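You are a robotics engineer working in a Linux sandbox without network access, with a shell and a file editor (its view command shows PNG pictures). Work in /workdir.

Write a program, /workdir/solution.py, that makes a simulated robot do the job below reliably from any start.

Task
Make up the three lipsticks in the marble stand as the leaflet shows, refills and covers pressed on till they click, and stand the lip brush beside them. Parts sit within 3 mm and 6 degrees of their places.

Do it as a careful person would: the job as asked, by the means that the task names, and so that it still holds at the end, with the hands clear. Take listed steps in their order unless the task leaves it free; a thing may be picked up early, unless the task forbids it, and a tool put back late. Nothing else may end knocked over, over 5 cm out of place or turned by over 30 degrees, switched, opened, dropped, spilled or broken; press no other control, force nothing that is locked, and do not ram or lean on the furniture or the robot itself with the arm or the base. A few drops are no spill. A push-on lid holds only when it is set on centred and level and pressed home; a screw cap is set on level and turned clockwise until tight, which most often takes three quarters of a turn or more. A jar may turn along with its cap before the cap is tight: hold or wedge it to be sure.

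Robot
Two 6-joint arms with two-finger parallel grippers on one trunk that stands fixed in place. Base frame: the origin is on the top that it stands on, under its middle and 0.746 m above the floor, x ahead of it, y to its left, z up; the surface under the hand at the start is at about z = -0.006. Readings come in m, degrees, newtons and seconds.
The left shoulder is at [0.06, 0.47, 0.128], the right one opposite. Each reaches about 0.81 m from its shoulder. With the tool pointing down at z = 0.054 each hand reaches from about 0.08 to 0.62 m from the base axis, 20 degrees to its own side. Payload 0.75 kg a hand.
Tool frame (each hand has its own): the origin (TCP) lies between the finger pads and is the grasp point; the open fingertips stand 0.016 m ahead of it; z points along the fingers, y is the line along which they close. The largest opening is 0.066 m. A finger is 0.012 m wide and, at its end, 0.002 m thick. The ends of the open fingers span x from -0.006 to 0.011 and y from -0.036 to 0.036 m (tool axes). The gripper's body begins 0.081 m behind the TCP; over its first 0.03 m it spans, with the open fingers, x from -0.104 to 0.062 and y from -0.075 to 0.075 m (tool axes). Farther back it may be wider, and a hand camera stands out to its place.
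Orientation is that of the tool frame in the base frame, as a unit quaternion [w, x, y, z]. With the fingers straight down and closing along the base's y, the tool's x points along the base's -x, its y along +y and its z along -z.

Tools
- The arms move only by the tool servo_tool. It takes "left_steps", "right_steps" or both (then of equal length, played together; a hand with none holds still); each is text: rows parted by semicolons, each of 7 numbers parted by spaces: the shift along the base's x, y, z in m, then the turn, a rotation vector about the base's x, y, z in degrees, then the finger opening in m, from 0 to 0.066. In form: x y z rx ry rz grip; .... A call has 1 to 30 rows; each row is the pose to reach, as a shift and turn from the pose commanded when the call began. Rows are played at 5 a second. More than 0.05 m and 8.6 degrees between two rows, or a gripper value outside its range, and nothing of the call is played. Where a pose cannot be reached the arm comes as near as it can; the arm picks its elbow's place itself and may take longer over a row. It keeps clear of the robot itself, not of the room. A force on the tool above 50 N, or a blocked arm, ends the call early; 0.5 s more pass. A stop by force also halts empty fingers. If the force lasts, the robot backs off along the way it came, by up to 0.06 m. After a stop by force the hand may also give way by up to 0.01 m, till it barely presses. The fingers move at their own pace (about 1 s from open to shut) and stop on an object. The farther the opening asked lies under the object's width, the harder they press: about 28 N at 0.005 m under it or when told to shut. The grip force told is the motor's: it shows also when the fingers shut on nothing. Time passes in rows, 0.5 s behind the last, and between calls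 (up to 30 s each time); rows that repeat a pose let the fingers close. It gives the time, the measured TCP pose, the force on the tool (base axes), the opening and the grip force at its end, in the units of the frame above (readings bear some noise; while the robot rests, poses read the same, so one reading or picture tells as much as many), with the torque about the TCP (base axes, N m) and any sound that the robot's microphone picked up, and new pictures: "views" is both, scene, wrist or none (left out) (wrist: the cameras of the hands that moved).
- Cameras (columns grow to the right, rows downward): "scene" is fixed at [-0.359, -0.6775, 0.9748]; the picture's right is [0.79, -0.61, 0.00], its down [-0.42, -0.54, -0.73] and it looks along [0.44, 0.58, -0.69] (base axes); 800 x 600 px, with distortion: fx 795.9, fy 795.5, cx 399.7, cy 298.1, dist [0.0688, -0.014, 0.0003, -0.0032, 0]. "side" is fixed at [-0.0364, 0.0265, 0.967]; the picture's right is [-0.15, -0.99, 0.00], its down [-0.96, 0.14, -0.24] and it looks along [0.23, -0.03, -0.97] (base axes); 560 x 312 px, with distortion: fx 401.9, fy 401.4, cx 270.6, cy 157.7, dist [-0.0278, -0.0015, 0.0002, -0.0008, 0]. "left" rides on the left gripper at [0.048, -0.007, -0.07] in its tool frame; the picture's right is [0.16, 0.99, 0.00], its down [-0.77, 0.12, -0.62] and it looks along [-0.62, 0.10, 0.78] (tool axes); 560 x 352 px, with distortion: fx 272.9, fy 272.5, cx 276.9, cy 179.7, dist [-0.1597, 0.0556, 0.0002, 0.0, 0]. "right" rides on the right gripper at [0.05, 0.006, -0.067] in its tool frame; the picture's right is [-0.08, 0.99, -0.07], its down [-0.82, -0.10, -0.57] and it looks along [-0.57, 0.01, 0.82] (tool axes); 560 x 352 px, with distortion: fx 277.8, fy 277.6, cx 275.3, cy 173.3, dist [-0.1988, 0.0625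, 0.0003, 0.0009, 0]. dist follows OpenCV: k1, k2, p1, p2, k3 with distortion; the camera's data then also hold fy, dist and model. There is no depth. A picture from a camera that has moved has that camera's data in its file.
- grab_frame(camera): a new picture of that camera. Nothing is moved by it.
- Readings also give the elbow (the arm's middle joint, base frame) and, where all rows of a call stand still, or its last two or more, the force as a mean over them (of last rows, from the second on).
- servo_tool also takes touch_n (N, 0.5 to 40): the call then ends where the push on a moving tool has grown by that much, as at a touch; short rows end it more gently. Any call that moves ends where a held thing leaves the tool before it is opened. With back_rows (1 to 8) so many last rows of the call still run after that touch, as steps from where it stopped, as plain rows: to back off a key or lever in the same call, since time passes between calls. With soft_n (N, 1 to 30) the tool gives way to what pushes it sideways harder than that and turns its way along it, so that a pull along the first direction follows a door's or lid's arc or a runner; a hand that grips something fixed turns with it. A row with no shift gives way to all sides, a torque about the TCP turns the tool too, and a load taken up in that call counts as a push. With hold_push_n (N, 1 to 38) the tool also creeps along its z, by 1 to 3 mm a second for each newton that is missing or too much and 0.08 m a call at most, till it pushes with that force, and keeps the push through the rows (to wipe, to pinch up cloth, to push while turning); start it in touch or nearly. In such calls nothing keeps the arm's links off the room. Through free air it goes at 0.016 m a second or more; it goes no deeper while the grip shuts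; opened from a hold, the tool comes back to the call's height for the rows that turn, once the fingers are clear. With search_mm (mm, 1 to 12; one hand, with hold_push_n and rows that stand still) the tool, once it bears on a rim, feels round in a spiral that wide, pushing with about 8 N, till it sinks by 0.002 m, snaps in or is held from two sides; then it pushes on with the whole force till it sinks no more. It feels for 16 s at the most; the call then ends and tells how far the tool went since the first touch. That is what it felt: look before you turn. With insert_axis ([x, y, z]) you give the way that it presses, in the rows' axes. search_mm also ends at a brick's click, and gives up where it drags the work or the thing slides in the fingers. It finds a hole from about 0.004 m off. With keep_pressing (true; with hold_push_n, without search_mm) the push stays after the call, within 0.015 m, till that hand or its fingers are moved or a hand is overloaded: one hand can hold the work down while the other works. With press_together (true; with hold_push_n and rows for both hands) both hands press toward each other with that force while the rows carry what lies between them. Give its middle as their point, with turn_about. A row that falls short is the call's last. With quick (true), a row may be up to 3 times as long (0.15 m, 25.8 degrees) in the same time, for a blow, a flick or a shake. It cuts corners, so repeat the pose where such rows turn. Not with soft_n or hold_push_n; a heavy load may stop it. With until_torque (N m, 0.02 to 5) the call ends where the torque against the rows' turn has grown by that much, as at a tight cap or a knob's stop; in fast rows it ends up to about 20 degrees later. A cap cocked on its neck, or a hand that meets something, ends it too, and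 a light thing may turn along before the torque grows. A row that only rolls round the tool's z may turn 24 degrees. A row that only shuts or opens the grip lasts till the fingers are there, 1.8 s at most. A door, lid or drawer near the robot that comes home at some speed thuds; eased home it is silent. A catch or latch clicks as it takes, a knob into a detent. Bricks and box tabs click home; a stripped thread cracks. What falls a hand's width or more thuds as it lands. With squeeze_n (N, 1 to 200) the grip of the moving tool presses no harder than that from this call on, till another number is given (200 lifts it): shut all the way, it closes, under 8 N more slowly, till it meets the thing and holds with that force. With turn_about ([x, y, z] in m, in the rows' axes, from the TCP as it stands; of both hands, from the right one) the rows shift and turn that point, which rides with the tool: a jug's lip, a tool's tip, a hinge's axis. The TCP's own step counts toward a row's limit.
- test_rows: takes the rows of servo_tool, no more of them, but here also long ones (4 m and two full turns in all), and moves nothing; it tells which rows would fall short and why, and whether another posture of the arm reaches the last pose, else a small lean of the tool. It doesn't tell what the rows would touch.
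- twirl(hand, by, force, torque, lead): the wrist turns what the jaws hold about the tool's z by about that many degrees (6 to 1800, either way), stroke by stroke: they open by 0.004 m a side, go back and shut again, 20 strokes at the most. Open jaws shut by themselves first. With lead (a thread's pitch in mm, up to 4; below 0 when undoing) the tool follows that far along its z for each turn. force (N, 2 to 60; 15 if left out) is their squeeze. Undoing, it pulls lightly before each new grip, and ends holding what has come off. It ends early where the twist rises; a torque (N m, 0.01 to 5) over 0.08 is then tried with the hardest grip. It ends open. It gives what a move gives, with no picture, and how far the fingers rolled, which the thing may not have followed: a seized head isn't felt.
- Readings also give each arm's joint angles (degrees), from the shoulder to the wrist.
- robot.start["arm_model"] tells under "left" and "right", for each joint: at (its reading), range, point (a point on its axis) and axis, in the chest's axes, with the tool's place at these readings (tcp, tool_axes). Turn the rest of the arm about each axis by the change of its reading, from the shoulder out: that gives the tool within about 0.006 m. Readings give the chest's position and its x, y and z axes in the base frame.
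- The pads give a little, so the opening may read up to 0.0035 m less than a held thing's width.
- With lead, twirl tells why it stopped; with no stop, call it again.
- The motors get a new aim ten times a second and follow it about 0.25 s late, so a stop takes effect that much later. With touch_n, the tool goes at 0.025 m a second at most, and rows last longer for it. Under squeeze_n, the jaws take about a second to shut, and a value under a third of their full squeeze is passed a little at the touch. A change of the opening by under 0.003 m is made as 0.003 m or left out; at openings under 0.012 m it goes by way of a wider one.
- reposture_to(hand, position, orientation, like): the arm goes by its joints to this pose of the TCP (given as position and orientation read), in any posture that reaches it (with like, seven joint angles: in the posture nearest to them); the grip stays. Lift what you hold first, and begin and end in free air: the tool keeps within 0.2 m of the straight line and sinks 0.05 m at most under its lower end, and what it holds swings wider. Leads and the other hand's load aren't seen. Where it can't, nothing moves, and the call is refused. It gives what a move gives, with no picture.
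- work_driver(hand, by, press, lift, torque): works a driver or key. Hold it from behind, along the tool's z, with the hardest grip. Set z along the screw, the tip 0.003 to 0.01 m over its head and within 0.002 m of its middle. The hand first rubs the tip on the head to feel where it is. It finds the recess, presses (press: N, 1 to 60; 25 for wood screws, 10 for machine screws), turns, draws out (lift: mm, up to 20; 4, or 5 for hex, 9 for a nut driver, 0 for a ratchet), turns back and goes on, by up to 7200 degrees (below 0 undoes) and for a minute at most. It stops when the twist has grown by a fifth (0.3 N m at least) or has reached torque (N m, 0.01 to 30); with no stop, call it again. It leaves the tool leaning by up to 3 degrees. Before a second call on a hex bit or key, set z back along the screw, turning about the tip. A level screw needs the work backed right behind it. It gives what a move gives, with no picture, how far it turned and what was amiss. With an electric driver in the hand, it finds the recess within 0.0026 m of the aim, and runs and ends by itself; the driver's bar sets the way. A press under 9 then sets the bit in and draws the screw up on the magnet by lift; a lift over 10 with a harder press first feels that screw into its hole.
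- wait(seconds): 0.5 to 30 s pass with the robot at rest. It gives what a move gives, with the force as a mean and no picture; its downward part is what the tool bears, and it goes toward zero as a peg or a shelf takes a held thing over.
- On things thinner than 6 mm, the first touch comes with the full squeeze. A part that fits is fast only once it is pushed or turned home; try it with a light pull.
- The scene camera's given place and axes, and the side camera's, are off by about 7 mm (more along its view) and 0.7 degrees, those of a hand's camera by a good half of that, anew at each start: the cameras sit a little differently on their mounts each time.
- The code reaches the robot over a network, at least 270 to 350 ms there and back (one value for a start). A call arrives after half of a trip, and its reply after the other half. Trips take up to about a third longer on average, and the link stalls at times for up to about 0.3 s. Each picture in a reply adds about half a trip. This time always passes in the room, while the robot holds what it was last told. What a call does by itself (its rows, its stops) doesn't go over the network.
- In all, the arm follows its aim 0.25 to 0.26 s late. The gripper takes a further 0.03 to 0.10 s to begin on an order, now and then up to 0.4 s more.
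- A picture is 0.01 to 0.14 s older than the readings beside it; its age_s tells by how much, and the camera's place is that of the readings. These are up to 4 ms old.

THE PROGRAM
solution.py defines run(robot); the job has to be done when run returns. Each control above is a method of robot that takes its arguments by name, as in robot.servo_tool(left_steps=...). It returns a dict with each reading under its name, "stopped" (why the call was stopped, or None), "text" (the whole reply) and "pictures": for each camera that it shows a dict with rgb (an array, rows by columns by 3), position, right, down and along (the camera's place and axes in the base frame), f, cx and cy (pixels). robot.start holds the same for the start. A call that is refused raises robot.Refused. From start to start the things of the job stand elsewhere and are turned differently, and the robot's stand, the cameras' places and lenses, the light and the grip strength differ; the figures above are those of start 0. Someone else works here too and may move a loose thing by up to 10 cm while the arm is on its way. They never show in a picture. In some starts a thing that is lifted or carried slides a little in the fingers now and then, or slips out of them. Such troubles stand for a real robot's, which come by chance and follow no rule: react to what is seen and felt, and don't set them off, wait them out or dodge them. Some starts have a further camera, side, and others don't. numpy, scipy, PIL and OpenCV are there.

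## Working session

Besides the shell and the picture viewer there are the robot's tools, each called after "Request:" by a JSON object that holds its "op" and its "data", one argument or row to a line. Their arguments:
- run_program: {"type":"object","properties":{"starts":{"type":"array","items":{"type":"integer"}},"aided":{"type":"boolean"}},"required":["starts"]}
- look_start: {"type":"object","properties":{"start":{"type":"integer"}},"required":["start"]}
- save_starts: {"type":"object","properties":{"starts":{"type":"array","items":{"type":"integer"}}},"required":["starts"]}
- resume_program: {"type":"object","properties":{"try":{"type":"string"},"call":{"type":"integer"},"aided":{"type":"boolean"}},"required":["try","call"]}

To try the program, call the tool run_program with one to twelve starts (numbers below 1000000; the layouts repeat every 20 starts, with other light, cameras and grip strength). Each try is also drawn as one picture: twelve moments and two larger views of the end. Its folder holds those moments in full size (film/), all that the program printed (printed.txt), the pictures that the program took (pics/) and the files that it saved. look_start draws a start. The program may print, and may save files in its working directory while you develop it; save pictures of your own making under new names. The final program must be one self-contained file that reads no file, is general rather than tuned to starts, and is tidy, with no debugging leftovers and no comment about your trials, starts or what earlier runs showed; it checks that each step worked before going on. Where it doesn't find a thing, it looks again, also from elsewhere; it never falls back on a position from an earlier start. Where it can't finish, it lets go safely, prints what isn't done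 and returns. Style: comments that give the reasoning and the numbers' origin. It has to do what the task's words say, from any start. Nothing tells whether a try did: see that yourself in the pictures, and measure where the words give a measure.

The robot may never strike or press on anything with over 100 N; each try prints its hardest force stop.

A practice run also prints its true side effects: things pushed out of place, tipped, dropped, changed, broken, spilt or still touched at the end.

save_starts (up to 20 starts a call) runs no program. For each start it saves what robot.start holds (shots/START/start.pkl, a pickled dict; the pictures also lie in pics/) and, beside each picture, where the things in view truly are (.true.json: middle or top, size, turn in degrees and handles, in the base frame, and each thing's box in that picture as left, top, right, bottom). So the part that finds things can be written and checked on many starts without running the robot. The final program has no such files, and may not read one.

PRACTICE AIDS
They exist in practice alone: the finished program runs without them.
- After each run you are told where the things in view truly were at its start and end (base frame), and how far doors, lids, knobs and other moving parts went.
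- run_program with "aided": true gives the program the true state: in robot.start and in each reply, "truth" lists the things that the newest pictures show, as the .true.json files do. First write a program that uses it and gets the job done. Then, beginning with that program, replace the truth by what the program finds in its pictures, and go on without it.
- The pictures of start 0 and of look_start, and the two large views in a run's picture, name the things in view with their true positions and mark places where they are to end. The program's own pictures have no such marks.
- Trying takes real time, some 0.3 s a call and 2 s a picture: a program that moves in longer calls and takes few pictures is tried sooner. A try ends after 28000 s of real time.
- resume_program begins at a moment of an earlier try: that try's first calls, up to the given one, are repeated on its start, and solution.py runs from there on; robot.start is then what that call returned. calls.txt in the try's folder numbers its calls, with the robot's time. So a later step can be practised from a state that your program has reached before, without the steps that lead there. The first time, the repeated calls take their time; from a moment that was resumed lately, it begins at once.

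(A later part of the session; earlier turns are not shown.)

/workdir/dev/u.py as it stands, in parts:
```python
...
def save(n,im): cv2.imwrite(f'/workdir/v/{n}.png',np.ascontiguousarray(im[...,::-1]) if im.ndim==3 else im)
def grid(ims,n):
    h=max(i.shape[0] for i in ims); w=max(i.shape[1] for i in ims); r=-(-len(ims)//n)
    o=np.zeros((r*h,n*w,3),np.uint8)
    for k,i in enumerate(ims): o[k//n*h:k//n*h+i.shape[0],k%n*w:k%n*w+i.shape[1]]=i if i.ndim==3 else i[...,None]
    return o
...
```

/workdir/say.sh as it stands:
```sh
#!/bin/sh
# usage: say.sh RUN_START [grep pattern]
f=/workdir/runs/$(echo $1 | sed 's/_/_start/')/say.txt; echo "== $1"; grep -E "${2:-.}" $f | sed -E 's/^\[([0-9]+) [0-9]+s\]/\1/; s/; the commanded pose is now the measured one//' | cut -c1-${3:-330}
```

```bash
cd /workdir; cat src/60_arm.py src/70_survey.py src/80_handling.py
```

```text
# ---------------------------------------------------------------------------
# An arm. Each joint is a spring with dry friction: it follows its aim only
# when that leads it by more than some slack, and gravity shifts that band.
# ---------------------------------------------------------------------------

# Measured on the arm: torque against lead, and the lead in slow moves to either side.
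STIFFNESS = np.array([43, 240, 215, 78, 37, 10])                # N m per radian
SLACK = np.array([0.11, 0.77, 0.35, 0.11, 0.15, 0.12]) * DEG
SAG = np.array([0, 0.8, 0.25, 0, 0.25, 0]) * DEG

OPEN, FULL_SQUEEZE = 66 * MM, 200
ROW_SHIFT, ROW_TURN = 45 * MM, 8.3 * DEG                        # just under servo_tool's limits


class Arm:
    def __init__(self, robot, side):
        self.robot, self.side = robot, side
        model, chest = robot.start["arm_model"][side], np.round(robot.start["chest position"], 3)
        self.shoulder = chest + model["point"][1]
        tool_axes = Rotation.from_matrix(np.transpose(model["tool_axes"])).as_matrix()
        self.told_mount = (inverse(pose(chest + model["tcp"], tool_axes))
                           @ told_camera(robot.start["pictures"][side]))
        self.zeros, self.mount, self.foot = np.zeros(6), self.told_mount, pose(self.shoulder)
        self.white = np.full(3, 160.0)
        self.load = None        # the part in the fingers, with its pose in the tool's frame
        self.load_gap = 0.0
        self.clicked = self.popped = False
        self.read(robot.start)
        self.aim, self.opening, self.squeeze = self.joints - SAG, OPEN, FULL_SQUEEZE
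        self.bias = -SAG        # the lead at which a joint's friction bears nothing

    def read(self, reply):
        mirror = -1 if self.side == "left" else 1
        rough = np.delete(reply[f"{self.side}_joint angles"], 2) * DEG * [mirror, 1, 1, mirror, 1, mirror]
        # The angles are rounded to 0.1 degrees, which is 1 mm at the tool; its position to 0.1 mm.
        miss = reply[f"{self.side}_position"] - self.shoulder - forward(rough)[:3, 3]
        self.joints = rough + np.linalg.pinv(jacobian(rough)[:3]) @ miss
        self.gap = reply[f"{self.side}_finger_gap"]
        self.force = length(np.array(reply[f"{self.side}_force"]))
        # A push fit snaps as it takes, and pops if it comes off again.
        heard = str(reply.get("heard"))
        self.clicked |= "snap" in heard or "click" in heard
        self.popped |= "pop" in heard

    def tool_at(self, joints):
        return self.foot @ forward(joints + self.zeros)

    def joints_for(self, tool):
        return backward(inverse(self.foot) @ tool) - self.zeros

    @property
    def tool(self):
        return self.tool_at(self.joints)

    @property
    def held(self):
        return self.load.at(self.tool @ self.load.pose)

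    def balls(self, joints, opening, bare=False):
        """The forearm and the hand, with its load unless `bare`, as balls in the room."""
        finger = FINGER_BALLS + [0, opening / 2, 0, 0]
        camera = [*self.mount[:3, 3] - 15 * MM * UP, 21 * MM]
        hand = np.r_[finger, finger * [1, -1, 1, 1], BODY_BALLS, [camera]]
        if self.load and not bare:
            hand = np.r_[hand, np.pad(self.load.skin[::8], ((0, 0), (0, 1)))]
        elbow, wrist = carry(self.foot, joint_frames(joints + self.zeros)[0][2:4])
        return np.r_[np.c_[carry(self.tool_at(joints), hand[:, :3]), hand[:, 3]],
                     np.c_[np.linspace(elbow, wrist, 8), np.full(8, 45 * MM)]]

    def picture(self):
        return Picture(self.robot.grab_frame(camera=self.side)["pictures"][self.side], self)

    def send(self, aims, **options):
        """One call that leads the joints through these aims. Returns why it fell short, if it did.
        Rows count from the commanded pose, which isn't told: `aim` keeps track of it."""
        start = forward(self.aim)
        rows = [[*twist_between(start, forward(aim)) / np.repeat([1, DEG], 3), self.opening] for aim in aims]
        steps = ";".join(" ".join(f"{value:.5f}" for value in row) for row in rows)
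        try:
            reply = self.robot.servo_tool(**{f"{self.side}_steps": steps}, squeeze_n=self.squeeze, **options)
        except self.robot.Refused as refusal:
            raise Trouble(f"a move was refused: {refusal}") from refusal
        self.read(reply)
        self.aim, fault = aims[-1], reply["stopped"]
        if fault:
            self.aim, self.bias = self.joints, -SAG
        elif f"{self.side} hand out of reach" in reply["text"]:
            self.aim, self.bias = self.joints - SAG, -SAG
            fault = f"the {self.side} arm fell short"
        # The pads give by 1 mm or so; far more than that, and the fingers have lost their hold.
        if self.load and self.gap < self.load_gap - 5 * MM:
            lost, self.load = self.load, None
            raise Trouble(f"the {lost} slipped out of the fingers")
        if "pop" in str(reply.get("heard")):
            raise Trouble("a part has popped loose")
        return fault

    def play(self, aims, **options):
        # Twenty rows stay short of half a turn, beyond which a rotation vector is ambiguous.
        for first in range(0, len(aims), 20):
            fault = self.send(aims[first:first + 20], **options)
            if fault:
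                raise Trouble(fault)

    def follow(self, way, pace=0.65):
        """Move through these joint angles, to within the slack. Pace 1 would be the fastest
        that rows allow; at two thirds of it even a blow on a wall stays far under 100 N."""
        corners = [self.aim] + [joints - SAG for joints in way]
        self.play([aim for a, b in zip(corners, corners[1:]) for aim in stations(a, b, pace)]
                  + corners[-1:])
        # At the start and after a stop the commanded pose is only guessed;
        # where the arm comes to rest reveals it by and by.
        off = self.joints - SAG - self.aim
        miss = jacobian(self.joints) @ off
        if length(miss[:3]) > 35 * MM or length(miss[3:]) > 6 * DEG:
            self.aim = self.aim + off
            raise Trouble(f"the {self.side} arm did not arrive")
        self.aim = self.aim + 0.08 * off
        lead = self.aim - self.joints
        self.bias = np.clip((self.bias - SAG) / 2, lead - SLACK, lead + SLACK)

    def creep(self, tool):
        """One slow move toward a pose. Returns what each joint is still short of it."""
        goal = self.joints_for(tool)
        if joint_margin(goal) < -5 * DEG:
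            raise Trouble(f"the {self.side} arm is at the end of its reach")
        step = goal - self.joints
        # A joint that is as good as there gets no lead beyond the bias: friction holds it.
        aim = goal + self.bias + SLACK * np.sign(step) * (abs(step) > 0.07 * DEG)
        relaxed = self.joints + self.bias
        # Friction and a fingertip that rests on a board add up to some 20 N; 30 is a collision.
        self.play(stations(self.aim, relaxed, 0.5) + stations(relaxed, aim, 0.12), touch_n=30)
        return goal - self.joints

    def settle(self, tool, tolerance=1.5 * MM):
        """Creep until the tool is at this pose, if the way is free. Each move ends
        some 0.6 mm off by chance, so a few tries are all that is of use."""
        for _ in range(4):
            short = np.clip(self.creep(tool), -0.7 * DEG, 0.7 * DEG)
            # In free air the bias stays within a degree; more would only press on an obstacle.
            self.bias = np.clip(self.bias + 0.4 * short, -SAG - DEG, -SAG + DEG)
            if length(self.tool[:3, 3] - tool[:3, 3]) < tolerance:
                return

    def press(self, force, joints):
        """Bear straight down with this force (N) from these joint angles. Aiming lower
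        instead would also push sideways, since the joints differ in stiffness."""
        wrench = -force * np.r_[UP, np.cross(self.tool[:3, :3] @ PINCH, UP)]
        lead = jacobian(joints + self.zeros).T @ wrench / STIFFNESS
        friction = np.clip(3 * lead, -SLACK, SLACK)
        self.send(stations(self.aim, joints + self.bias + lead + friction, 0.15))

    def relax(self):
        self.press(0, self.joints)

    def set_fingers(self, opening, squeeze=FULL_SQUEEZE):
        self.opening, self.squeeze = min(opening, OPEN), squeeze
        self.play([self.aim] * (2 if squeeze == FULL_SQUEEZE else 8))

    def line_to(self, tool):
        """Joint angles along the straight way to a pose, as far as the arm reaches."""
        twist = twist_between(self.tool, tool)
        shares = np.linspace(0, 1, int(length(twist[:3]) / (15 * MM)) + 2)[1:]
        way = (self.joints_for(nudged(self.tool, twist * share)) for share in shares)
        return list(itertools.takewhile(lambda joints: joint_margin(joints) > -3 * DEG, way))


def stations(start, end, pace):
    """Even steps from one set of joint angles to another, each short enough for a row."""
    count = 1
    while True:
        steps = list(np.linspace(start, end, count + 1))
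        tools = [forward(joints) for joints in steps]
        twists = np.array([twist_between(a, b) for a, b in zip(tools, tools[1:])])
        excess = max(length(twists[:, :3]).max() / ROW_SHIFT, length(twists[:, 3:]).max() / ROW_TURN) / pace
        if excess <= 1:
            return steps[1:]
        count = int(count * excess) + 1


# ---------------------------------------------------------------------------
# Looking over the work
# ---------------------------------------------------------------------------

# Each colour's tint and its green level against white. Light shifts these a lot, but
# alike for all three, so the colours of a kind are always told apart together.
LACQUERS = {"teal": (-0.45, -0.05, 0.35), "white": (0.05, -0.1, 0.65), "navy": (-0.05, 0.4, 0.2)}
WAXES = {"pink": (0.5, 0.0, 0.42), "red": (0.78, -0.1, 0.26), "purple": (0.42, 0.25, 0.23)}
PALETTES = {"case": LACQUERS, "cover": LACQUERS, "refill": WAXES, "brush": {"black": (0, 0, 1)}}


def colours_of(shades, palette):
    """The different names from the palette that suit these shades best."""
    seen = np.array([[*tint(shade), 0.5 * np.log(shade[1])] for shade in shades])

    def misfit(names):
        red, blue, green = np.transpose([palette[name] for name in names])
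        return ((seen - np.c_[red, blue, 0.5 * np.log(green)]) ** 2).sum()

    return min(itertools.permutations(palette, len(shades)), key=misfit)


def get_bearings(room, arm):
    """Find the stand and the leaflet roughly, from higher up than anything stands."""
    for each in room.arms:
        room.park(each)
    # The work lies where both arms reach; the leaflet faces the robot from behind it.
    middle, back = np.array([0.22, 0, room.table]), np.array([0.42, 0, room.table])
    pictures = [room.look(arm, middle, (0.36, 0.44), (70, 90), lambda eyes: 0)] + [
        room.look(arm, back + [0, y, 0], (0.4, 0.5), (45, 70), lambda eyes, y=y: 10 * abs(eyes[:, 1] - y))
        for y in np.array([-0.05, 0.15]) * np.sign(arm.shoulder[1])]
    pictures = list(filter(None, pictures))
    stands = [spot_stand(p, room.table + STAND_HEIGHT * MM, (0.94, 1, 1.06)) for p in pictures]
    stand = best_of(stands)
    if not stand or stand.match < GOOD_BLOCK:
        raise Trouble("the stand is nowhere to be seen")
    room.stand = stand.at(pose(stand.place, rot_z(heading(stand.pose[:3, 0]))))
    arm.white = marble_colour(stand, pictures[stands.index(stand)])
    # The leaflet is taken to be a little nearer than it looks, to be safe.
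    leaflet = spot_leaflet(pictures, room.table)
    room.leaflet = leaflet.at(shifted(leaflet.pose, [-10 * MM, 0, 0]))
    room.unknown_height = 2 * HALF_LENGTH["brush"] * MM


def calibration_postures(room, arm, count=9):
    """Postures that look at the stand and differ as much as possible."""
    joints = room.vantages(arm, room.stand.place, (0.2, 0.3), (35, 90))[0][:400]
    # Before calibration, the hand and the leaflet may each be some centimetres off.
    joints = joints[room.berth(arm, joints) > 30 * MM]
    if len(joints) < count:
        raise Trouble(f"the {arm.side} hand finds too few places to see the stand from")
    spread, chosen = joints * [2, 2, 1.5, 1.5, 1.5, 0.7], [0]
    while len(chosen) < count:
        chosen.append(cdist(spread, spread[chosen]).min(1).argmax())
    return sorted(joints[chosen], key=lambda q: q[5])


def calibrate_arms(room):
    """Calibrate both arms on the stand."""
    left, right = room.arms
    lefts, rights = [], []
    for arm, postures in ((right, rights), (left, lefts)):
        room.park(arm)
        postures += calibration_postures(room, arm)
    # One arm looks both first and last, so that it shows if the stand is moved meanwhile.
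    pictures = []
    for arm, postures in ((right, rights[::2]), (left, lefts), (right, rights[1::2])):
        room.park(room.other(arm))
        for way in filter(None, (room.route(arm, joints) for joints in postures)):
            arm.follow(way)
            pictures.append(arm.picture())
    stand = room.stand
    fits = [(p, spot_stand(p, stand.place[2], [stand.size])) for p in pictures]
    sightings = [Sighting(stand, p, seen) for p, seen in fits if seen.match > GOOD_BLOCK]
    while min(sum(s.picture.arm is arm for s in sightings) for arm in room.arms) >= 6:
        calibrate(room.arms, sightings)
        misses = [np.percentile(np.r_[abs(s.misses()), 9], 75) for s in sightings]
        if max(misses) < 1:
            break
        sightings.pop(np.argmax(misses))
    else:
        raise Trouble("the pictures of the stand do not agree")
    pictures = [s.picture.place() for s in sightings]
    room.sightings = sightings_of(stand.at(stand.pose), pictures)
    for arm in room.arms:
        arm.white = np.median([marble_colour(stand, p) for p in pictures if p.arm is arm], axis=0)
    room.table = stand.point([0, 0, -STAND_HEIGHT * MM])[2]


def survey(room, spread=1.0):
    """Find everything anew, in the strip before the leaflet; `spread` widens it."""
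    front = room.leaflet.point([0, -LEAFLET_HALF[1] * MM, 0])[0]
    pictures = []
    for y, back in itertools.product((-0.2, -0.03, 0.03, 0.2), (0.08, 0.27)):
        place = np.array([max(front - back * spread, 0.1), y * spread, room.table])
        pictures += room.look_around(place, 2, (0.27, 0.34), (50, 85))
    find_blocks(room, pictures)
    size = room.stand.size
    parts = racked_parts(room.rack, pictures) if room.rack else []
    # A part that was lost may have dropped into a seat.
    sitting = [fit(seat, views_of(seat.place, pictures, ()), doubt_of(1, 3, 4, 2), room.fixtures)
               for seat in map(room.on_stand, room.next_seats)]
    parts += [part for part in sitting if part.match > GOOD_BLOCK]
    known = room.fixtures + parts
    room.rims = board_rims(pictures, room.table, known)
    spots = seeds(pictures, room.table, known)
    room.loose = parts + find_parts(spots, pictures, size, room.table, known)
    # What may still turn up unseen is a part that someone has moved: a refill's height at most.
    room.unknown_height = 2 * HALF_LENGTH["refill"] * size * MM
    # Where far better matches make a kind complete, a weak one is a mistake.
    room.loose = [part for part in room.loose if room.lacks(part.kind, part.match + 0.2)]
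    seek_missing(room, spots, pictures)


def seek_missing(room, spots, pictures):
    """While a part is missing, look closer at each seed that could be it, then all over the blocks."""
    def found(kinds, place, views):
        return find_parts([(kinds, place)], views, room.stand.size, room.table, room.things(), tumbled=True)

    for kinds, place in spots:
        if any(map(room.lacks, kinds)) and all(part.distance(place) > 12 * MM for part in room.loose):
            room.loose += found(kinds, place, close_looks(room, place))
    # Marble passes for white lacquer and a hole for black, so a part that has
    # dropped on a block may leave no seed there. Only its edges count.
    for block in filter(None, (room.stand, room.rack) if room.tries else ()):
        for place in block.point(lattice(np.linspace(-84, 84, 8), [0, -24, 24], [12]) * MM):
            missing = list(filter(room.lacks, COUNTS))
            room.loose += [part for part in found(missing, place, pictures) if part.edge_match > GOOD_BLOCK]


def close_looks(room, place):
    return room.look_around(place, 3, (0.17, 0.25), (35, 75))


def find_blocks(room, pictures):
    """Find the stand, the rack and the leaflet. These pictures have the blocks in
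    all their corners, so they also sharpen the calibration."""
    find_stand(room, pictures)
    stand = room.stand
    rack = fit(spot_block("rack", pictures, room.table + RACK_HEIGHT * stand.size * MM, [stand.size]),
               pictures, doubt_of(2, 1, 0, 2), [stand])
    room.rack = rack if rack.match > GOOD_PART and not rack.overlaps(stand) else None
    sightings = room.sightings + sightings_of(stand, pictures, room.built)
    calibrate(room.arms, sightings + (sightings_of(rack, pictures, [stand]) if room.rack else []))
    for picture in pictures:
        picture.place()
    room.table = stand.point([0, 0, -STAND_HEIGHT * MM])[2]
    room.leaflet = fit_leaflet([room.leaflet, spot_leaflet(pictures, room.table)], pictures,
                               doubt_of(10, 2, 1, 2), [stand])


def find_stand(room, pictures):
    """Fit the stand where it was and where the pictures hint at it, and keep the best."""
    spotted = spot_block("stand", pictures, room.stand.place[2], [room.stand.size])
    stand = best_of(fit(guess, pictures, doubt_of(2, 0, 0, 2), riders=room.seated)
                    for guess in (room.stand, spotted, spotted.at(spotted.pose @ pose(axes=rot_z(np.pi)))))
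    if stand.match < GOOD_PART:
        raise Trouble("the stand is nowhere to be seen")
    room.stand = stand


def refit_rack(room, pictures, place):
    """Follow the rack in close looks at a place beside it: it is light, and gives way to a finger."""
    if room.rack and room.rack.distance(place) < 40 * MM:
        seen = fit(room.rack, pictures, doubt_of(2, 0, 0, 1.5), room.loose)
        if seen.match > GOOD_BLOCK:
            room.rack = seen


def inspect(room, part):
    """Replace a loose part by what close looks show of it; None if it isn't there."""
    pictures = close_looks(room, part.place)
    refit_rack(room, pictures, part.place)
    others = room.things(but=part)

    def search(place, tumbled=False):
        return recognise([part.kind], place, part.size, pictures, room.table, others, tumbled)

    seed = part.point(UP * SEED_HEIGHT.get(part.kind, 0) * MM)
    seen = best_of([refit(part, pictures, others), search(seed)])
    # Fitted right, only white parts match less than this. So it may lean on something.
    if seen.match < 0.56:
        seen = best_of([seen, search(part.place, tumbled=True)])
    room.loose.remove(part)
    if seen.match < GOOD_PART:
        return None
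    seen.colour = part.colour
    room.loose.append(seen)
    return seen


def read_leaflet(room, places, half, palette):
    """The colours drawn at these places of the leaflet, as two looks agree on them."""
    place = room.leaflet.point(np.r_[places[1], 0] * MM)
    readings = []
    for arm in np.repeat(room.nearest_arms(place), 3):
        room.park(room.other(arm))
        picture = room.look(arm, place, (0.2, 0.3), (10, 65),
                            lambda eyes: -2 * unit(eyes - place) @ room.leaflet.pose[:3, 2])
        sheet = picture and fit(room.leaflet, [picture], doubt_of(2, 2, 0.5, 0.5))
        # From this close, the sheet matches by 0.7 or more; slid along its edges, by up to 0.5.
        shades = sheet and sheet.match > 0.6 and drawn_shades(sheet, picture, places, half)
        if shades:
            colours = colours_of(shades, palette)
            if colours in readings:
                return colours
            readings.append(colours)
    raise Trouble("the leaflet can't be read")


# ---------------------------------------------------------------------------
# Picking a part up and putting it down
# ---------------------------------------------------------------------------

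def clear_height(part, tool):
    """How far the hand has to rise from this pose for its fingertips to clear the part."""
    return part.top - carry(tool, PINCH)[2] + 10 * MM


def last_look(room, arm, part):
    """The part as the hand sees it just before it takes hold."""
    pictures = [arm.picture()]
    refit_rack(room, pictures, part.place)
    seen = fit(part, pictures, doubt_of(1.5, 0.5, 0, 3), room.things(but=part))
    if seen.edge_match < GOOD_PART or length(seen.place - part.place) > 5 * MM:
        raise Trouble(f"the {part} is no longer where it was")
    return seen


def sidestep(room, arm, part, grasp):
    """The least shift along the line of closing that gets the fingertips 3 mm clear of other things."""
    balls = arm.balls(arm.joints_for(grasp), arm.opening)
    shifts = np.outer(sorted(range(-8, 9), key=abs), grasp[:, 1] * [1, 1, 0, 0]) * MM
    gaps = clearance(balls[balls[:, 3] == 0] + shifts[:, None], room.things(but=part), 3 * MM)
    return shifts[gaps.argmax(), :3]


def feel_past_board(arm, grasp, slack):
    """If a finger has landed on a board beside the part, lift it off and have it roll the part
    8 mm away, to one side or else to the other. `slack` is the finger's distance from the part."""
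    high = arm.tool[2, 3] - grasp[2, 3]
    for side in (1, -1):
        # In free air the fingers end within 2 mm of the grasp's height.
        if 2.5 * MM < arm.tool[2, 3] - grasp[2, 3] < (BOARD + 2) * MM:
            beside = shifted(grasp, side * (slack + 8 * MM) * grasp[:3, 1] * [1, 1, 0])
            for tool in (shifted(arm.tool, 3 * MM * UP), shifted(beside, (high + 3 * MM) * UP), beside):
                arm.settle(tool, 2 * MM)


def reach(room, part, plan):
    """Bring the open fingers round the part. Returns the part as it was last seen."""
    arm = plan.arm
    room.park(room.other(arm))
    arm.opening = plan.opening
    # From 35 mm up, the camera has the part in sight however the hand leans.
    over = max(35 * MM, clear_height(part, part.pose @ plan.grip))
    # The fingers come down along a square part's sides, or one would catch on it where it leans.
    closing = (part.pose @ plan.grip)[:3, 1]
    up = UP - closing * closing[2] * (part.kind in SQUARES)
    room.come_down(arm, shifted(part.pose @ plan.grip, over * up / up[2]))
    seen = last_look(room, arm, part)
    grasp = seen.pose @ plan.grip
    lying = lean(part.pose) > 60 * DEG
    aside = sidestep(room, arm, part, grasp) * lying
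    arm.settle(shifted(grasp, aside + (over - 10 * MM) * up / up[2]), 2 * MM)
    if aside.any():
        # The fingertip would land on the rack or the stand. So it dips in beside
        # them, to just over the lying part, and eases them aside from there.
        dip = shifted(grasp, (plan.width / 2 + 3 * MM) * UP)
        arm.settle(shifted(dip, aside))
        arm.settle(dip)
    arm.settle(grasp)
    if lying:
        feel_past_board(arm, grasp, (plan.opening - plan.width) / 2)
    # Along their line of closing, the fingers gather the part in by themselves.
    if length(carry(inverse(grasp), arm.tool[:3, 3])[::2]) > 5 * MM:
        raise Trouble(f"the fingers are held up over the {part}")
    return seen


def pick_up(room, part, plan):
    arm = plan.arm
    seen = reach(room, part, plan)
    arm.set_fingers(0)
    # The gap reads up to 3.5 mm under a held thing's width.
    if not -4.5 * MM < arm.gap - plan.width < 3.5 * MM:
        raise Trouble(f"the fingers missed the {part}")
    # Closing centres the part between the fingers and squares it to them.
    meant = inverse(plan.grip)
    off = twist_between(meant, inverse(arm.tool) @ seen.pose) * [1, 0, 1, 0, 1, 0]
    arm.load, arm.load_gap = part.at(nudged(meant, off)), arm.gap
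    room.loose.remove(part)
    arm.creep(shifted(seen.pose @ plan.grip, (RACK_DEPTH + 6) * MM * UP))
    room.rise(arm)


def draw_off(room, arm, part):
    """Open the fingers and draw them up off the part."""
    arm.relax()
    wide = arm.gap + 16 * MM
    roomy = clearance(arm.balls(arm.joints, wide), room.things(but=part)) > 2 * MM
    arm.set_fingers(wide if roomy else arm.gap + MM + 2 * RELEASE)
    arm.creep(shifted(arm.tool, clear_height(part, arm.tool) * UP))
    room.rise(arm)


def let_go(room, arm, where):
    """Leave the held part, which is at this pose. Returns it."""
    part, arm.load = arm.load.at(where), None
    room.loose.append(part)
    draw_off(room, arm, part)
    return part


def lay_down(room, arm, goal):
    """Leave the held part on the table at this pose. On a board, the arm gives way by its height."""
    tool = goal @ inverse(arm.load.pose)
    room.come_down(arm, shifted(tool, 25 * MM * UP))
    arm.settle(shifted(tool, (BOARD + 3) * MM * UP), 2 * MM)
    arm.creep(tool)
    return let_go(room, arm, arm.held.pose)
```

```bash
cd /workdir; awk 'NR>=480 && NR<=560' runs/020_start140/calls.txt | tr '\n' ';' ; echo; ls runs/020_start140/pics | grep png | awk 'NR>=175 && NR<=230' | tr '\n' ' '; cat dev/hook.py; cat dev/calls.py; cat dev/snaps.py
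```

```text
480 1141.5 s servo_tool;481 1141.8 s grab_frame;482 1143.3 s servo_tool;483 1143.6 s grab_frame;484 1144.2 s grab_frame;485 1146.6 s servo_tool;486 1148.3 s servo_tool;487 1149.7 s servo_tool;488 1151.2 s servo_tool;489 1151.5 s grab_frame;490 1152.0 s grab_frame;491 1153.8 s servo_tool;492 1155.1 s servo_tool;493 1156.3 s servo_tool;494 1157.5 s servo_tool;495 1159.2 s servo_tool;496 1161.0 s servo_tool;497 1162.6 s servo_tool;498 1164.2 s servo_tool;499 1166.0 s servo_tool;500 1167.8 s servo_tool;501 1169.6 s servo_tool;502 1171.4 s servo_tool;503 1173.2 s servo_tool;504 1174.9 s servo_tool;505 1176.5 s servo_tool;506 1178.0 s servo_tool;507 1178.3 s grab_frame;508 1178.8 s grab_frame;509 1180.7 s servo_tool;510 1182.3 s servo_tool;511 1184.0 s servo_tool;512 1185.7 s servo_tool;513 1187.6 s servo_tool;514 1188.6 s servo_tool;515 1189.7 s servo_tool;516 1190.8 s servo_tool;517 1191.8 s servo_tool;518 1192.8 s servo_tool;519 1193.8 s servo_tool;520 1194.9 s servo_tool;521 1196.8 s servo_tool;522 1198.2 s servo_tool;523 1200.7 s servo_tool;524 1202.4 s servo_tool;525 1202.7 s grab_frame;526 1203.2 s grab_frame;527 1208.5 s servo_tool;528 1211.4 s servo_tool;529 1214.5 s servo_tool;530 1217.5 s servo_tool;531 1217.9 s grab_frame;532 1219.5 s servo_tool;533 1222.0 s servo_tool;534 1225.1 s servo_tool;535 1226.8 s servo_tool;536 1227.8 s servo_tool;537 1228.8 s servo_tool;538 1229.9 s servo_tool;539 1230.9 s servo_tool;540 1232.0 s servo_tool;541 1233.0 s servo_tool;542 1234.1 s servo_tool;543 1235.2 s servo_tool;544 1236.3 s servo_tool;545 1238.6 s servo_tool;546 1240.2 s servo_tool;547 1241.9 s servo_tool;548 1246.8 s servo_tool;549 1247.8 s servo_tool;550 1249.3 s servo_tool;551 1251.1 s servo_tool;552 1252.3 s servo_tool;553 1253.5 s servo_tool;554 1254.8 s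 servo_tool;555 1259.7 s servo_tool;556 1261.8 s servo_tool;557 1265.4 s servo_tool;558 1265.7 s grab_frame;559 1270.9 s servo_tool;560 1273.9 s servo_tool;
1563_right.png 158_left.png 1594_right.png 1597_right.png 1600_right.png 1603_right.png 1605_right.png 1608_right.png 1610_right.png 1613_right.png 1617_left.png 1620_left.png 1622_left.png 1625_left.png 1627_left.png 162_left.png 1631_left.png 1633_left.png 1636_left.png 1642_right.png 1645_right.png 1647_right.png 1649_right.png 1652_right.png 1655_right.png 1657_right.png 1659_right.png 165_left.png 1661_right.png 1664_right.png 1676_left.png 1678_right.png 1679_left.png 1681_right.png 1682_left.png 168_left.png 1695_right.png 1696_left.png 1715_left.png 1716_right.png 171_left.png 1721_right.png 1748_right.png 1751_right.png 1754_right.png 176_left.png 187_right.png 189_left.png 190_right.png 195_left.png 197_right.png 215_left.png 216_right.png 221_left.png 232_right.png 235_left.png 
# ---- dev hook
import pickle, time, copy, traceback
np.set_printoptions(suppress=True,linewidth=200,precision=2)
LOG=[]; TRUTH={}; STATE={'room':None,'tag':'','n':0,'t':0}
def say(*a): LOG.append(dict(say=' '.join(map(str,('[%d %.0fs]'%(STATE['n'],STATE['t']),*a)))))
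def tw(a,b): return (twist_between(a,b)/np.repeat([MM,DEG],3)).round(1)
def dump_things(ts): return [(t.kind,t.pose,t.size,t.colour) for t in ts]
class Spy:
    def __init__(s,r):
        s.r=r; s.start=r.start; s.Refused=r.Refused
        for side in {'left','right'}-set(s.start['pictures']):
            m=s.start['arm_model'][side]; q=s.start[side+'_orientation']
            now=pose(s.start[side+'_position'],Rotation.from_quat([*q[1:],q[0]]).as_matrix())
            C=pose(np.round(s.start['chest position'],3)+m['tcp'],Rotation.from_matrix(np.transpose(m['tool_axes'])).as_matrix())@inverse(now)@told_camera(r.grab_frame(camera=side)['pictures'][side])
            s.start['pictures'][side]=dict(position=C[:3,3],right=C[:3,0],down=C[:3,1],along=C[:3,2])
    def __getattr__(s,name):
        def call(**k):
            r=getattr(s.r,name)(**k); STATE['n']+=1; STATE['t']=r.get('t',STATE['t']); STATE['last']=r
            if r.get('truth'): TRUTH['now']=r['truth']
            stack=[f.name for f in traceback.extract_stack()[-14:-1]]
            if STATE.get('inject') and name=='servo_tool' and 'travel' in stack: r=dict(r,heard='pop'); STATE['inject']=False
            LOG.append(dict(n=STATE['n'],name=name,args=k,stack=stack,reply={a:b for a,b in r.items() if a!='pictures'}))
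            for a in r:
                if 'sound' in a or 'hear' in a: say('SOUND',a,r[a])
            if r.get('stopped'): say('STOPPED',r['stopped'],stack[-4:])
            return r
        return call
_picture=Arm.picture
def _pic(s):
    p=_picture(s); room=STATE['room']; d=dict(STATE['last']['pictures'][s.side]); d['rgb']=cv2.imencode('.png',d['rgb'])[1]
    p.n=STATE['n']
    LOG[-1].update(pic=d,side=s.side,cal=(s.zeros,s.mount,s.foot,s.white,s.gap),things=dump_things(room.things()),held=dump_things([a.held for a in room.arms if a.load]),tools={a.side:(a.tool,a.gap) for a in room.arms},table=room.table)
    return p
Arm.picture=_pic
_send=Arm.send
def _pl(s,aims,**k):
    n=STATE['n']
    try: return _send(s,aims,**k)
    finally:
        if STATE['n']>n: [d for d in LOG[-4:] if 'n' in d][-1].update(side=s.side,aim=s.aim,joints=s.joints,tool=s.tool,load=s.load and s.load.pose)
Arm.send=_pl
_init=Room.__init__
def _in(s,robot): _init(s,robot); STATE['room']=s
Room.__init__=_in
def true_near(kind,place):
    c=[t for t in TRUTH.get('now',[]) if t['name'].endswith(kind)]
    return min(c,key=lambda t:length(t['centre']-place)) if c else None
def true_rel(kind,place):
    st=true_near('stand',place); t=true_near(kind,place)
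    if not(st and t): return None
    return ((np.array(t['centre'])-[*st['centre'][:2],st['foot_top_z'][1]])@rot_z(st['yaw']*DEG)/MM/(st['size'][0]/.17)).round(1),(t['yaw']-st['yaw']+45)%90-45,t['tilt']
def f1(v): return '['+' '.join('%.1f'%x for x in v)+']'
def tr(kind,place):
    t=true_rel(kind,place); return '' if t is None else 'true %s y%d t%d'%(f1(t[0]),t[1],t[2])
def wrap(name,after=None,before=None,owner=None):
    f=getattr(owner,name) if owner else globals()[name]
    def g(*a,**k):
        b=before(*a,**k) if before else None; r=f(*a,**k)
        if after: after(r,b,*a,**k)
        return r
    if owner: setattr(owner,name,g)
    else: globals()[name]=g
_print=print
def print(*a): say('PRINT',*a); _print(*a)
def _off(arm):
    seat=STATE.get('seat')
    if seat is None or not arm.load: return f1((arm.tool[:3,3]-STATE.get('z0',0))/MM)+'F%.0f'%arm.force
    tip=-UP*HALF_LENGTH[arm.load.kind]*MM; return f1((arm.held.point(tip)-arm.load.at(seat).point(tip))/MM)+'F%.0f'%STATE['last'].get(arm.side+'_force',[0,0,0])[2]
wrap('calibrate_arms',lambda r,b,room:say('cal',r,'%.3f'%room.stand.size))
wrap('survey',lambda r,b,room,*a,**k:say('SURVEY stand %.2f leaf %.2f rack %.2f'%(room.stand.match,room.leaflet.match,room.rack.match if room.rack else 0),*['%s %.2f'%(p.kind[:2],p.match) for p in room.loose]))
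wrap('read_leaflet',lambda r,*a:say('leaflet',r))
wrap('inspect',lambda r,b,room,p:say('inspect',p,f1(p.place/MM),r and '%.2f %s lean %.0f (%.2f %.2f %.2f)'%(r.match,f1(tw(p.pose,r.pose)[:3]),lean(r.pose)/DEG,*tint(r.shade),r.shade[1])))
wrap('choose_plan',lambda r,b,room,p,seat,*a:say('PLAN',p,'direct' if r[1] else 'MOVE',r[0].arm.side,'c%.1f'%r[0].cost,'lean %.0f %.0f w%.0f'%(180-lean(p.pose@r[0].grip)/DEG,np.sign(r[0].grip[2,0])*(180-lean(r[0].goal@r[0].grip)/DEG),r[0].width/MM)))
wrap('last_look',lambda r,b,room,arm,p:say(' look %.2f'%r.edge_match,f1(tw(p.pose,r.pose))))
wrap('pick_up',lambda r,b,room,p,plan:say(' gap %.1f of %.1f'%(plan.arm.gap/MM,plan.width/MM)))
wrap('gauge',lambda r,b,room,arm,*a,**k:say(' gauge %.2f'%r.edge_match,f1(tw(b.pose,arm.held.pose)),'rel',f1(room.stand.nominal(arm.held.place)/MM),'t%.0f'%(lean(arm.held.pose)/DEG),tr(b.kind,b.place)),lambda room,arm,*a,**k:arm.held)
def _s0(arm,seat): STATE['seat']=seat; STATE['trace']=[_off(arm)]
def _s1(r,b,arm,seat): say(' sink',r,*STATE['trace']); STATE['trace']=[]
wrap('sink',_s1,_s0)
def _p0(arm,way): STATE['z0']=arm.tool[:3,3].copy(); STATE['trace']=[_off(arm)]
def _p1(r,b,arm,way): say(' press',arm.clicked,'gap %.1f'%(arm.gap/MM),*STATE['trace']); STATE['trace']=[]
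wrap('press_home',_p1,_p0)
wrap('sidestep',lambda r,*a:r.any() and say(' sidestep',f1(r/MM)))
for _n,_t in (('creep',''),('press','P')): wrap(_n,lambda r,b,arm,*a,_t=_t:STATE.setdefault('trace',[]).append(_t+_off(arm)),owner=Arm)
wrap('check_seated',lambda r,b,room,p:say(' DONE',r,tr(p.kind,room.on_stand(p).place),'stand',f1(tw(b.pose,room.stand.pose)[[0,1,5]])),lambda room,*a:room.stand)
_ph=press_home
def press_home(arm,way):
    if TOPTEST and arm.load and len(STATE['room'].seated) in (3,5,7): return
    if POPTEST and arm.load and not arm.clicked and len(STATE['room'].seated)==STATE.setdefault('popat',3+int(1e4*arm.robot.start['left_position'][0])%6): arm.clicked=STATE['inject']=True; return
    _ph(arm,way)
TOPTEST=False
POPTEST=False
DROPTEST=False
_tv=Room.travel
def _drop(arm,where):
    say('DROP',arm.load,where); arm.robot.servo_tool(**{arm.side+'_steps':'0 0 0 0 0 0 0.04;0 0 0 0 0 0 0.04'})
def _travel(s,arm,goal):
    if 'drops' not in STATE:
        rng=np.random.default_rng(int(1e5*np.abs(arm.robot.start['pictures']['left']['position']).sum())); STATE['drops']={k:rng.integers(2) for k in (rng.integers(3),3+rng.integers(3),6+rng.integers(3),9) if rng.random()<.7}
    when=STATE['drops'].pop(len(s.seated),None) if DROPTEST and arm.load else None
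    if when==0: _drop(arm,'early')
    _tv(s,arm,goal)
    if when==1: _drop(arm,'late')
Room.travel=_travel
wrap('feel_past_board',lambda r,b,arm,g,*a:b>2*MM and say(' board',f1([b/MM]),f1((arm.tool[:3,3]-g[:3,3])/MM)),lambda arm,g,*a:arm.tool[2,3]-g[2,3])
_run=run
def run(robot):
    t0=time.time()
    try: _run(Spy(robot))
    except Exception: say(traceback.format_exc()); _print(traceback.format_exc()[-500:])
    finally:
        pickle.dump([dict(start={k:v for k,v in robot.start.items()})]+LOG,open('log.pkl','wb'))
        open('say.txt','w').write('\n'.join(d['say'] for d in LOG if 'say' in d)+'\n'); _print('real %.0fs'%(time.time()-t0))
import sys; from u import *; import lib
from lib import *
L=rlog(sys.argv[1]); a,b=int(sys.argv[2]),int(sys.argv[3])
np.set_printoptions(precision=1)
for d in L:
    if 'n' in d and a<=d['n']<=b:
        r=d['reply']; s=d.get('side')
        if 'aim' in d:
            rows=d['args'][s+'_steps'].split(';')
            print(d['n'],'%.0f'%r['t'],s[0],[x for x in d['stack'] if x not in('g','_pl','send','play','call')][-3:],len(rows),'tool',d['tool'][:3,3]/MM,'lead',(d['aim']-d['joints'])/DEG,'F',np.array(r[s+'_force']),'gap %.1f'%(r[s+'_finger_gap']/MM),r.get('heard') or '',(r['stopped'] or '')[:60], ('q',d['joints']/DEG) if len(sys.argv)>4 else '')
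        else: print(d['n'],d['name'],s)
import sys; from u import *
for run in sys.argv[1:]:
    L=rlog(run); seq=[]; T=[]
    for d in L:
        if 'reply' in d:
            tr=d['reply'].get('truth') or []
            if d['name']=='grab_frame' and 'check_seated' in d['stack']: T=tr
        if 'say' in d and 'DONE' in d['say']:
            st=[t for t in T if 'stand' in t['name']]
            if not st: continue
            s=st[0]['size'][0]/.17; out=[]
            for t in T:
                if t['name'].endswith(('refill','cover')):
                    for c in T:
                        if c['name'].endswith('case') and np.linalg.norm(np.subtract(c['centre'],t['centre'])[:2])<.004: out.append('%s%.2f'%(t['name'][9],(t['centre'][2]-c['centre'][2])/s*1e3))
            if out: seq.append(' '.join(out))
    print(run,'%.3f'%s,' | '.join(seq[:4]+seq[-1:]))
print(t)
```

```bash
cd /workdir; ls runs/020_start140/pics | grep png | sed 's/_.*//' | sort -n | uniq | tr '\n' ' '; cat dev/u.py | head -60; ./say.sh 019_20 'cover|leaflet|case' 200 | head -40
```

```text
000 008 012 015 023 025 029 033 036 043 046 048 051 053 058 060 070 074 079 083 085 089 091 095 097 101 103 105 110 114 116 118 121 123 125 128 134 136 142 144 147 149 152 154 158 162 165 168 171 176 187 189 190 195 197 215 216 221 232 235 236 241 242 256 257 263 275 277 278 282 283 296 297 301 305 308 313 316 320 322 325 328 335 351 353 354 356 357 371 372 381 392 394 395 400 401 414 415 424 438 440 441 443 444 462 463 469 473 476 478 481 484 486 489 492 496 514 517 519 525 535 537 538 543 544 562 563 580 581 586 614 617 620 622 624 627 629 632 636 639 641 644 646 648 650 652 659 662 664 666 669 672 674 677 680 685 694 696 697 702 703 715 716 733 734 739 769 773 775 778 780 783 785 788 793 796 798 801 803 807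 809 812 817 820 823 825 828 831 833 835 839 842 859 862 864 868 878 880 881 884 885 896 897 912 913 918 948 951 954 956 958 961 963 966 971 973 975 977 979 982 985 987 991 994 996 998 1000 1003 1005 1008 1010 1014 1025 1027 1028 1031 1032 1047 1048 1066 1067 1072 1104 1107 1110 1112 1115 1117 1119 1122 1126 1129 1131 1133 1135 1137 1139 1142 1147 1150 1154 1156 1158 1160 1162 1164 1167 1171 1182 1184 1185 1188 1189 1199 1200 1217 1218 1223 1252 1255 1257 1259 1262 1265 1267 1270 1276 1279 1281 1283 1285 1288 1290 1292 1296 1299 1302 1304 1306 1310 1312 1315 1317 1324 1341 1344 1346 1350 1359 1361 1362 1366 1367 1378 1379 1395 1396 1402 1433 1436 1439 1443 1445 1448 1450 1453 1457 1460 1462 1465 1467 1470 1472 1476 1480 1483 1486 1488 1491 1495 1497 1500 1504 1507 1518 1520 1521 1524 1525 1536 1537 1557 1558 1563 1594 1597 1600 1603 1605 1608 1610 1613 1617 1620 1622 1625 1627 1631 1633 1636 1642 1645 1647 1649 1652 1655 1657 1659 1661 1664 1676 1678 1679 1681 1682 1695 1696 1715 1716 1721 1748 1751 1754 import json,pickle,numpy as np,cv2
from scipy.spatial.transform import Rotation as Ro
def load(s):
    d=pickle.load(open(f'/workdir/shots/{s}/start.pkl','rb'))
    T={}
    for c in d['pictures']:
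        for t in json.load(open(f'/workdir/shots/{s}/pics/000_{c}.true.json'))['things']:
            T[(t['name'],tuple(t['centre']))]=t
    return d,list(T.values())
def proj(p,X):
    R=np.array([p['right'],p['down'],p['along']]); Y=(np.asarray(X)-p['position'])@R.T
    x=Y[...,0]/Y[...,2]; y=Y[...,1]/Y[...,2]; r2=x*x+y*y; k1,k2,p1,p2,k3=p['dist']
    g=1+k1*r2+k2*r2*r2
    xd=x*g+2*p1*x*y+p2*(r2+2*x*x); yd=y*g+p1*(r2+2*y*y)+2*p2*x*y
    return np.stack([p['f']*xd+p['cx'],p['fy']*yd+p['cy']],-1)
def save(n,im): cv2.imwrite(f'/workdir/v/{n}.png',np.ascontiguousarray(im[...,::-1]) if im.ndim==3 else im)
def grid(ims,n):
    h=max(i.shape[0] for i in ims); w=max(i.shape[1] for i in ims); r=-(-len(ims)//n)
    o=np.zeros((r*h,n*w,3),np.uint8)
    for k,i in enumerate(ims): o[k//n*h:k//n*h+i.shape[0],k%n*w:k%n*w+i.shape[1]]=i if i.ndim==3 else i[...,None]
    return o
def logs(s,run='007'): return pickle.load(open(f'/workdir/runs/{run}_start{s}/log.pkl','rb'))
def tagged(L,word): return [(d,h,p) for d in L if word in d['tag'] for h,p in d['pictures'].items()]
def gam(im,g=.6): return (255*(np.clip(im,0,255)/255.)**g).astype(np.uint8)
np.set_printoptions(suppress=True,linewidth=200,precision=4)
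DATA=(5,0,1,2,3,7,8,12,14,17)
class Stub:
    def __init__(s,st): s.start=st
def draw(p,things,z=1,others=(),box=None,g=1):
    from lib import Outline
    im=cv2.resize(gam(p.rgb,g),None,fx=z,fy=z,interpolation=cv2.INTER_CUBIC)
    cs,_=cv2.findContours(cv2.resize(1-p.clear,None,fx=z,fy=z),cv2.RETR_LIST,1); cv2.drawContours(im,cs,-1,(255,0,255))
    for t in things:
        for u in Outline(t,p,[o for o in others if o is not t],2).pixels: cv2.circle(im,tuple(int(round((v+.5)*z-.5)) for v in u),int(z>2),(0,255,0),-1)
    if box is not None:
        c=(p.project(box[0])+.5)*z-.5; im=cv2.getRectSubPix(im,(box[1],box[1]),tuple(float(round(v)) for v in c))
    return im
def world(s):
    """calibrated arms, stand and all hand pictures of data run s"""
    import lib
    L=logs(s); cal,S,size=pickle.load(open(f'/tmp/cal{s}.pkl','rb')); arms={h:lib.Arm(Stub(L[0]),h) for h in cal}; P=[]
    for h,a in arms.items(): a.zeros,a.mount,a.foot=cal[h]
    for d in L:
        for h,p in d['pictures'].items():
            if h in arms: arms[h].gap=d[h+'_finger_gap']; P.append(lib.Picture(p,arms[h])); P[-1].tag=d['tag']; P[-1].raw=p['rgb']
    S=lib.Thing('stand',S,size)
    for a in arms.values(): a.white=np.median([lib.marble_colour(S,p) for p in P if p.tag=='cal '+a.side],0)
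    return arms,S,P
def true_room(s):
    import lib
    from lib import Thing,pose,rot_z,rot_y,rot_x,DEG
    d,T=load(s); room=lib.Room(Stub(d)); get=lambda n:[t for t in T if t['name'].endswith(n)]
    st=get('stand')[0]; size=st['size'][0]/.17; room.table=st['foot_top_z'][0]; room.unknown_height=.06
    blk=lambda k,t:Thing(k,pose([*t['centre'][:2],t['foot_top_z'][1]],rot_z(t['yaw']*DEG)),size)
    room.stand=blk('stand',st); room.rack=blk('rack',get('rack')[0]) if get('rack') else None; lf=get('leaflet')[0]
    room.leaflet=Thing('leaflet',pose([*lf['centre'][:2],room.table],rot_z(lf['yaw']*DEG))@pose([0,-.0965,0],rot_x(62*DEG))@pose([0,.1525,0]))
    room.loose=[Thing(k,pose(t['centre'],rot_z(t['yaw']*DEG)@rot_y(t['tilt']*DEG)),size) for k in('case','refill','cover','brush') for t in get(k)]
    for a in room.arms: a.joints=lib.TUCKED.copy()
    return room
def rlog(name): return pickle.load(open(f'/workdir/runs/{name.replace("_","_start")}/log.pkl','rb'))
== 019_20
114 leaflet ('navy', 'white', 'teal')
121 leaflet ('pink', 'red', 'purple')
129 inspect case [246.7 152.0 19.0] 0.72 [0.2 0.1 0.1] lean 0 (-0.22 -0.16 0.23)
137 inspect case [148.2 178.5 19.4] 0.72 [-0.2 0.4 -0.1] lean 0 (0.06 0.28 0.17)
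144 inspect case [347.5 152.3 18.7] 0.54 [-0.1 0.3 0.7] lean 0 (0.09 -0.16 0.48)
144 PLAN navy case direct left c2.7 lean 10 10 w25
183 PLAN white case direct left c2.3 lean 0 -0 w25
194 DROP white case early
196 PRINT Setback: the white case slipped out of the fingers.
253 inspect case [247.2 151.8 19.2] 0.68 [-0.3 -0.3 0.3] lean 0 (-0.11 -0.18 0.28)
262 inspect case [388.5 147.6 5.3] 0.63 [-0.4 0.0 0.7] lean 90 (0.01 -0.01 0.94)
262 PLAN teal case direct left c2.1 lean 0 -0 w24
295 PLAN white case MOVE left c1.4 lean 0 0 w24
323 inspect white case [190.7 168.4 11.0] 0.61 [0.4 -0.4 0.8] lean 90 (0.02 -0.01 0.98)
323 PLAN white case direct left c7.8 lean 40 -50 w24
624 inspect cover [266.4 -150.0 11.3] 0.72 [0.5 0.4 0.2] lean 90 (-0.81 0.09 0.51)
632 inspect cover [180.0 -124.4 9.2] 0.64 [0.3 0.5 -0.0] lean 96 (-0.05 0.69 0.23)
639 inspect cover [135.6 -175.8 11.6] 0.58 [0.2 0.4 -0.1] lean 90 (0.00 -0.01 0.96)
639 PLAN teal cover direct right c4.2 lean 50 40 w25
701 PLAN navy cover MOVE right c1.5 lean 8 -0 w25
712 DROP navy cover late
714 PRINT Setback: the navy cover slipped out of the fingers.
770 inspect cover [240.7 -243.6 5.3] 0.65 [0.3 0.2 0.6] lean 90 (-0.13 0.64 0.23)
778 inspect cover [135.9 -175.4 11.1] 0.64 [-0.0 -0.2 0.5] lean 90 (0.01 -0.01 0.99)
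778 PLAN white cover direct right c5.9 lean 30 60 w25
835 PLAN navy cover direct right c4.9 lean 40 50 w25
```

```bash
cd /workdir/dev; cat > t60.py <<'E'
import sys,glob; from u import *
run=sys.argv[1]; ims=[]
for n in sys.argv[2:]:
    f=glob.glob(f'/workdir/runs/{run}/pics/{n}_*.png')[0]
    im=gam(cv2.imread(f)[...,::-1],.7).copy(); cv2.putText(im,f.split('/')[-1],(5,15),0,.5,(255,255,0)); ims.append(im)
save('a',grid(ims,3))
E
python3 t60.py 020_start140 543 544 562 563 580 581 586 715 716 733 734 739
```

```text
(no output)
```

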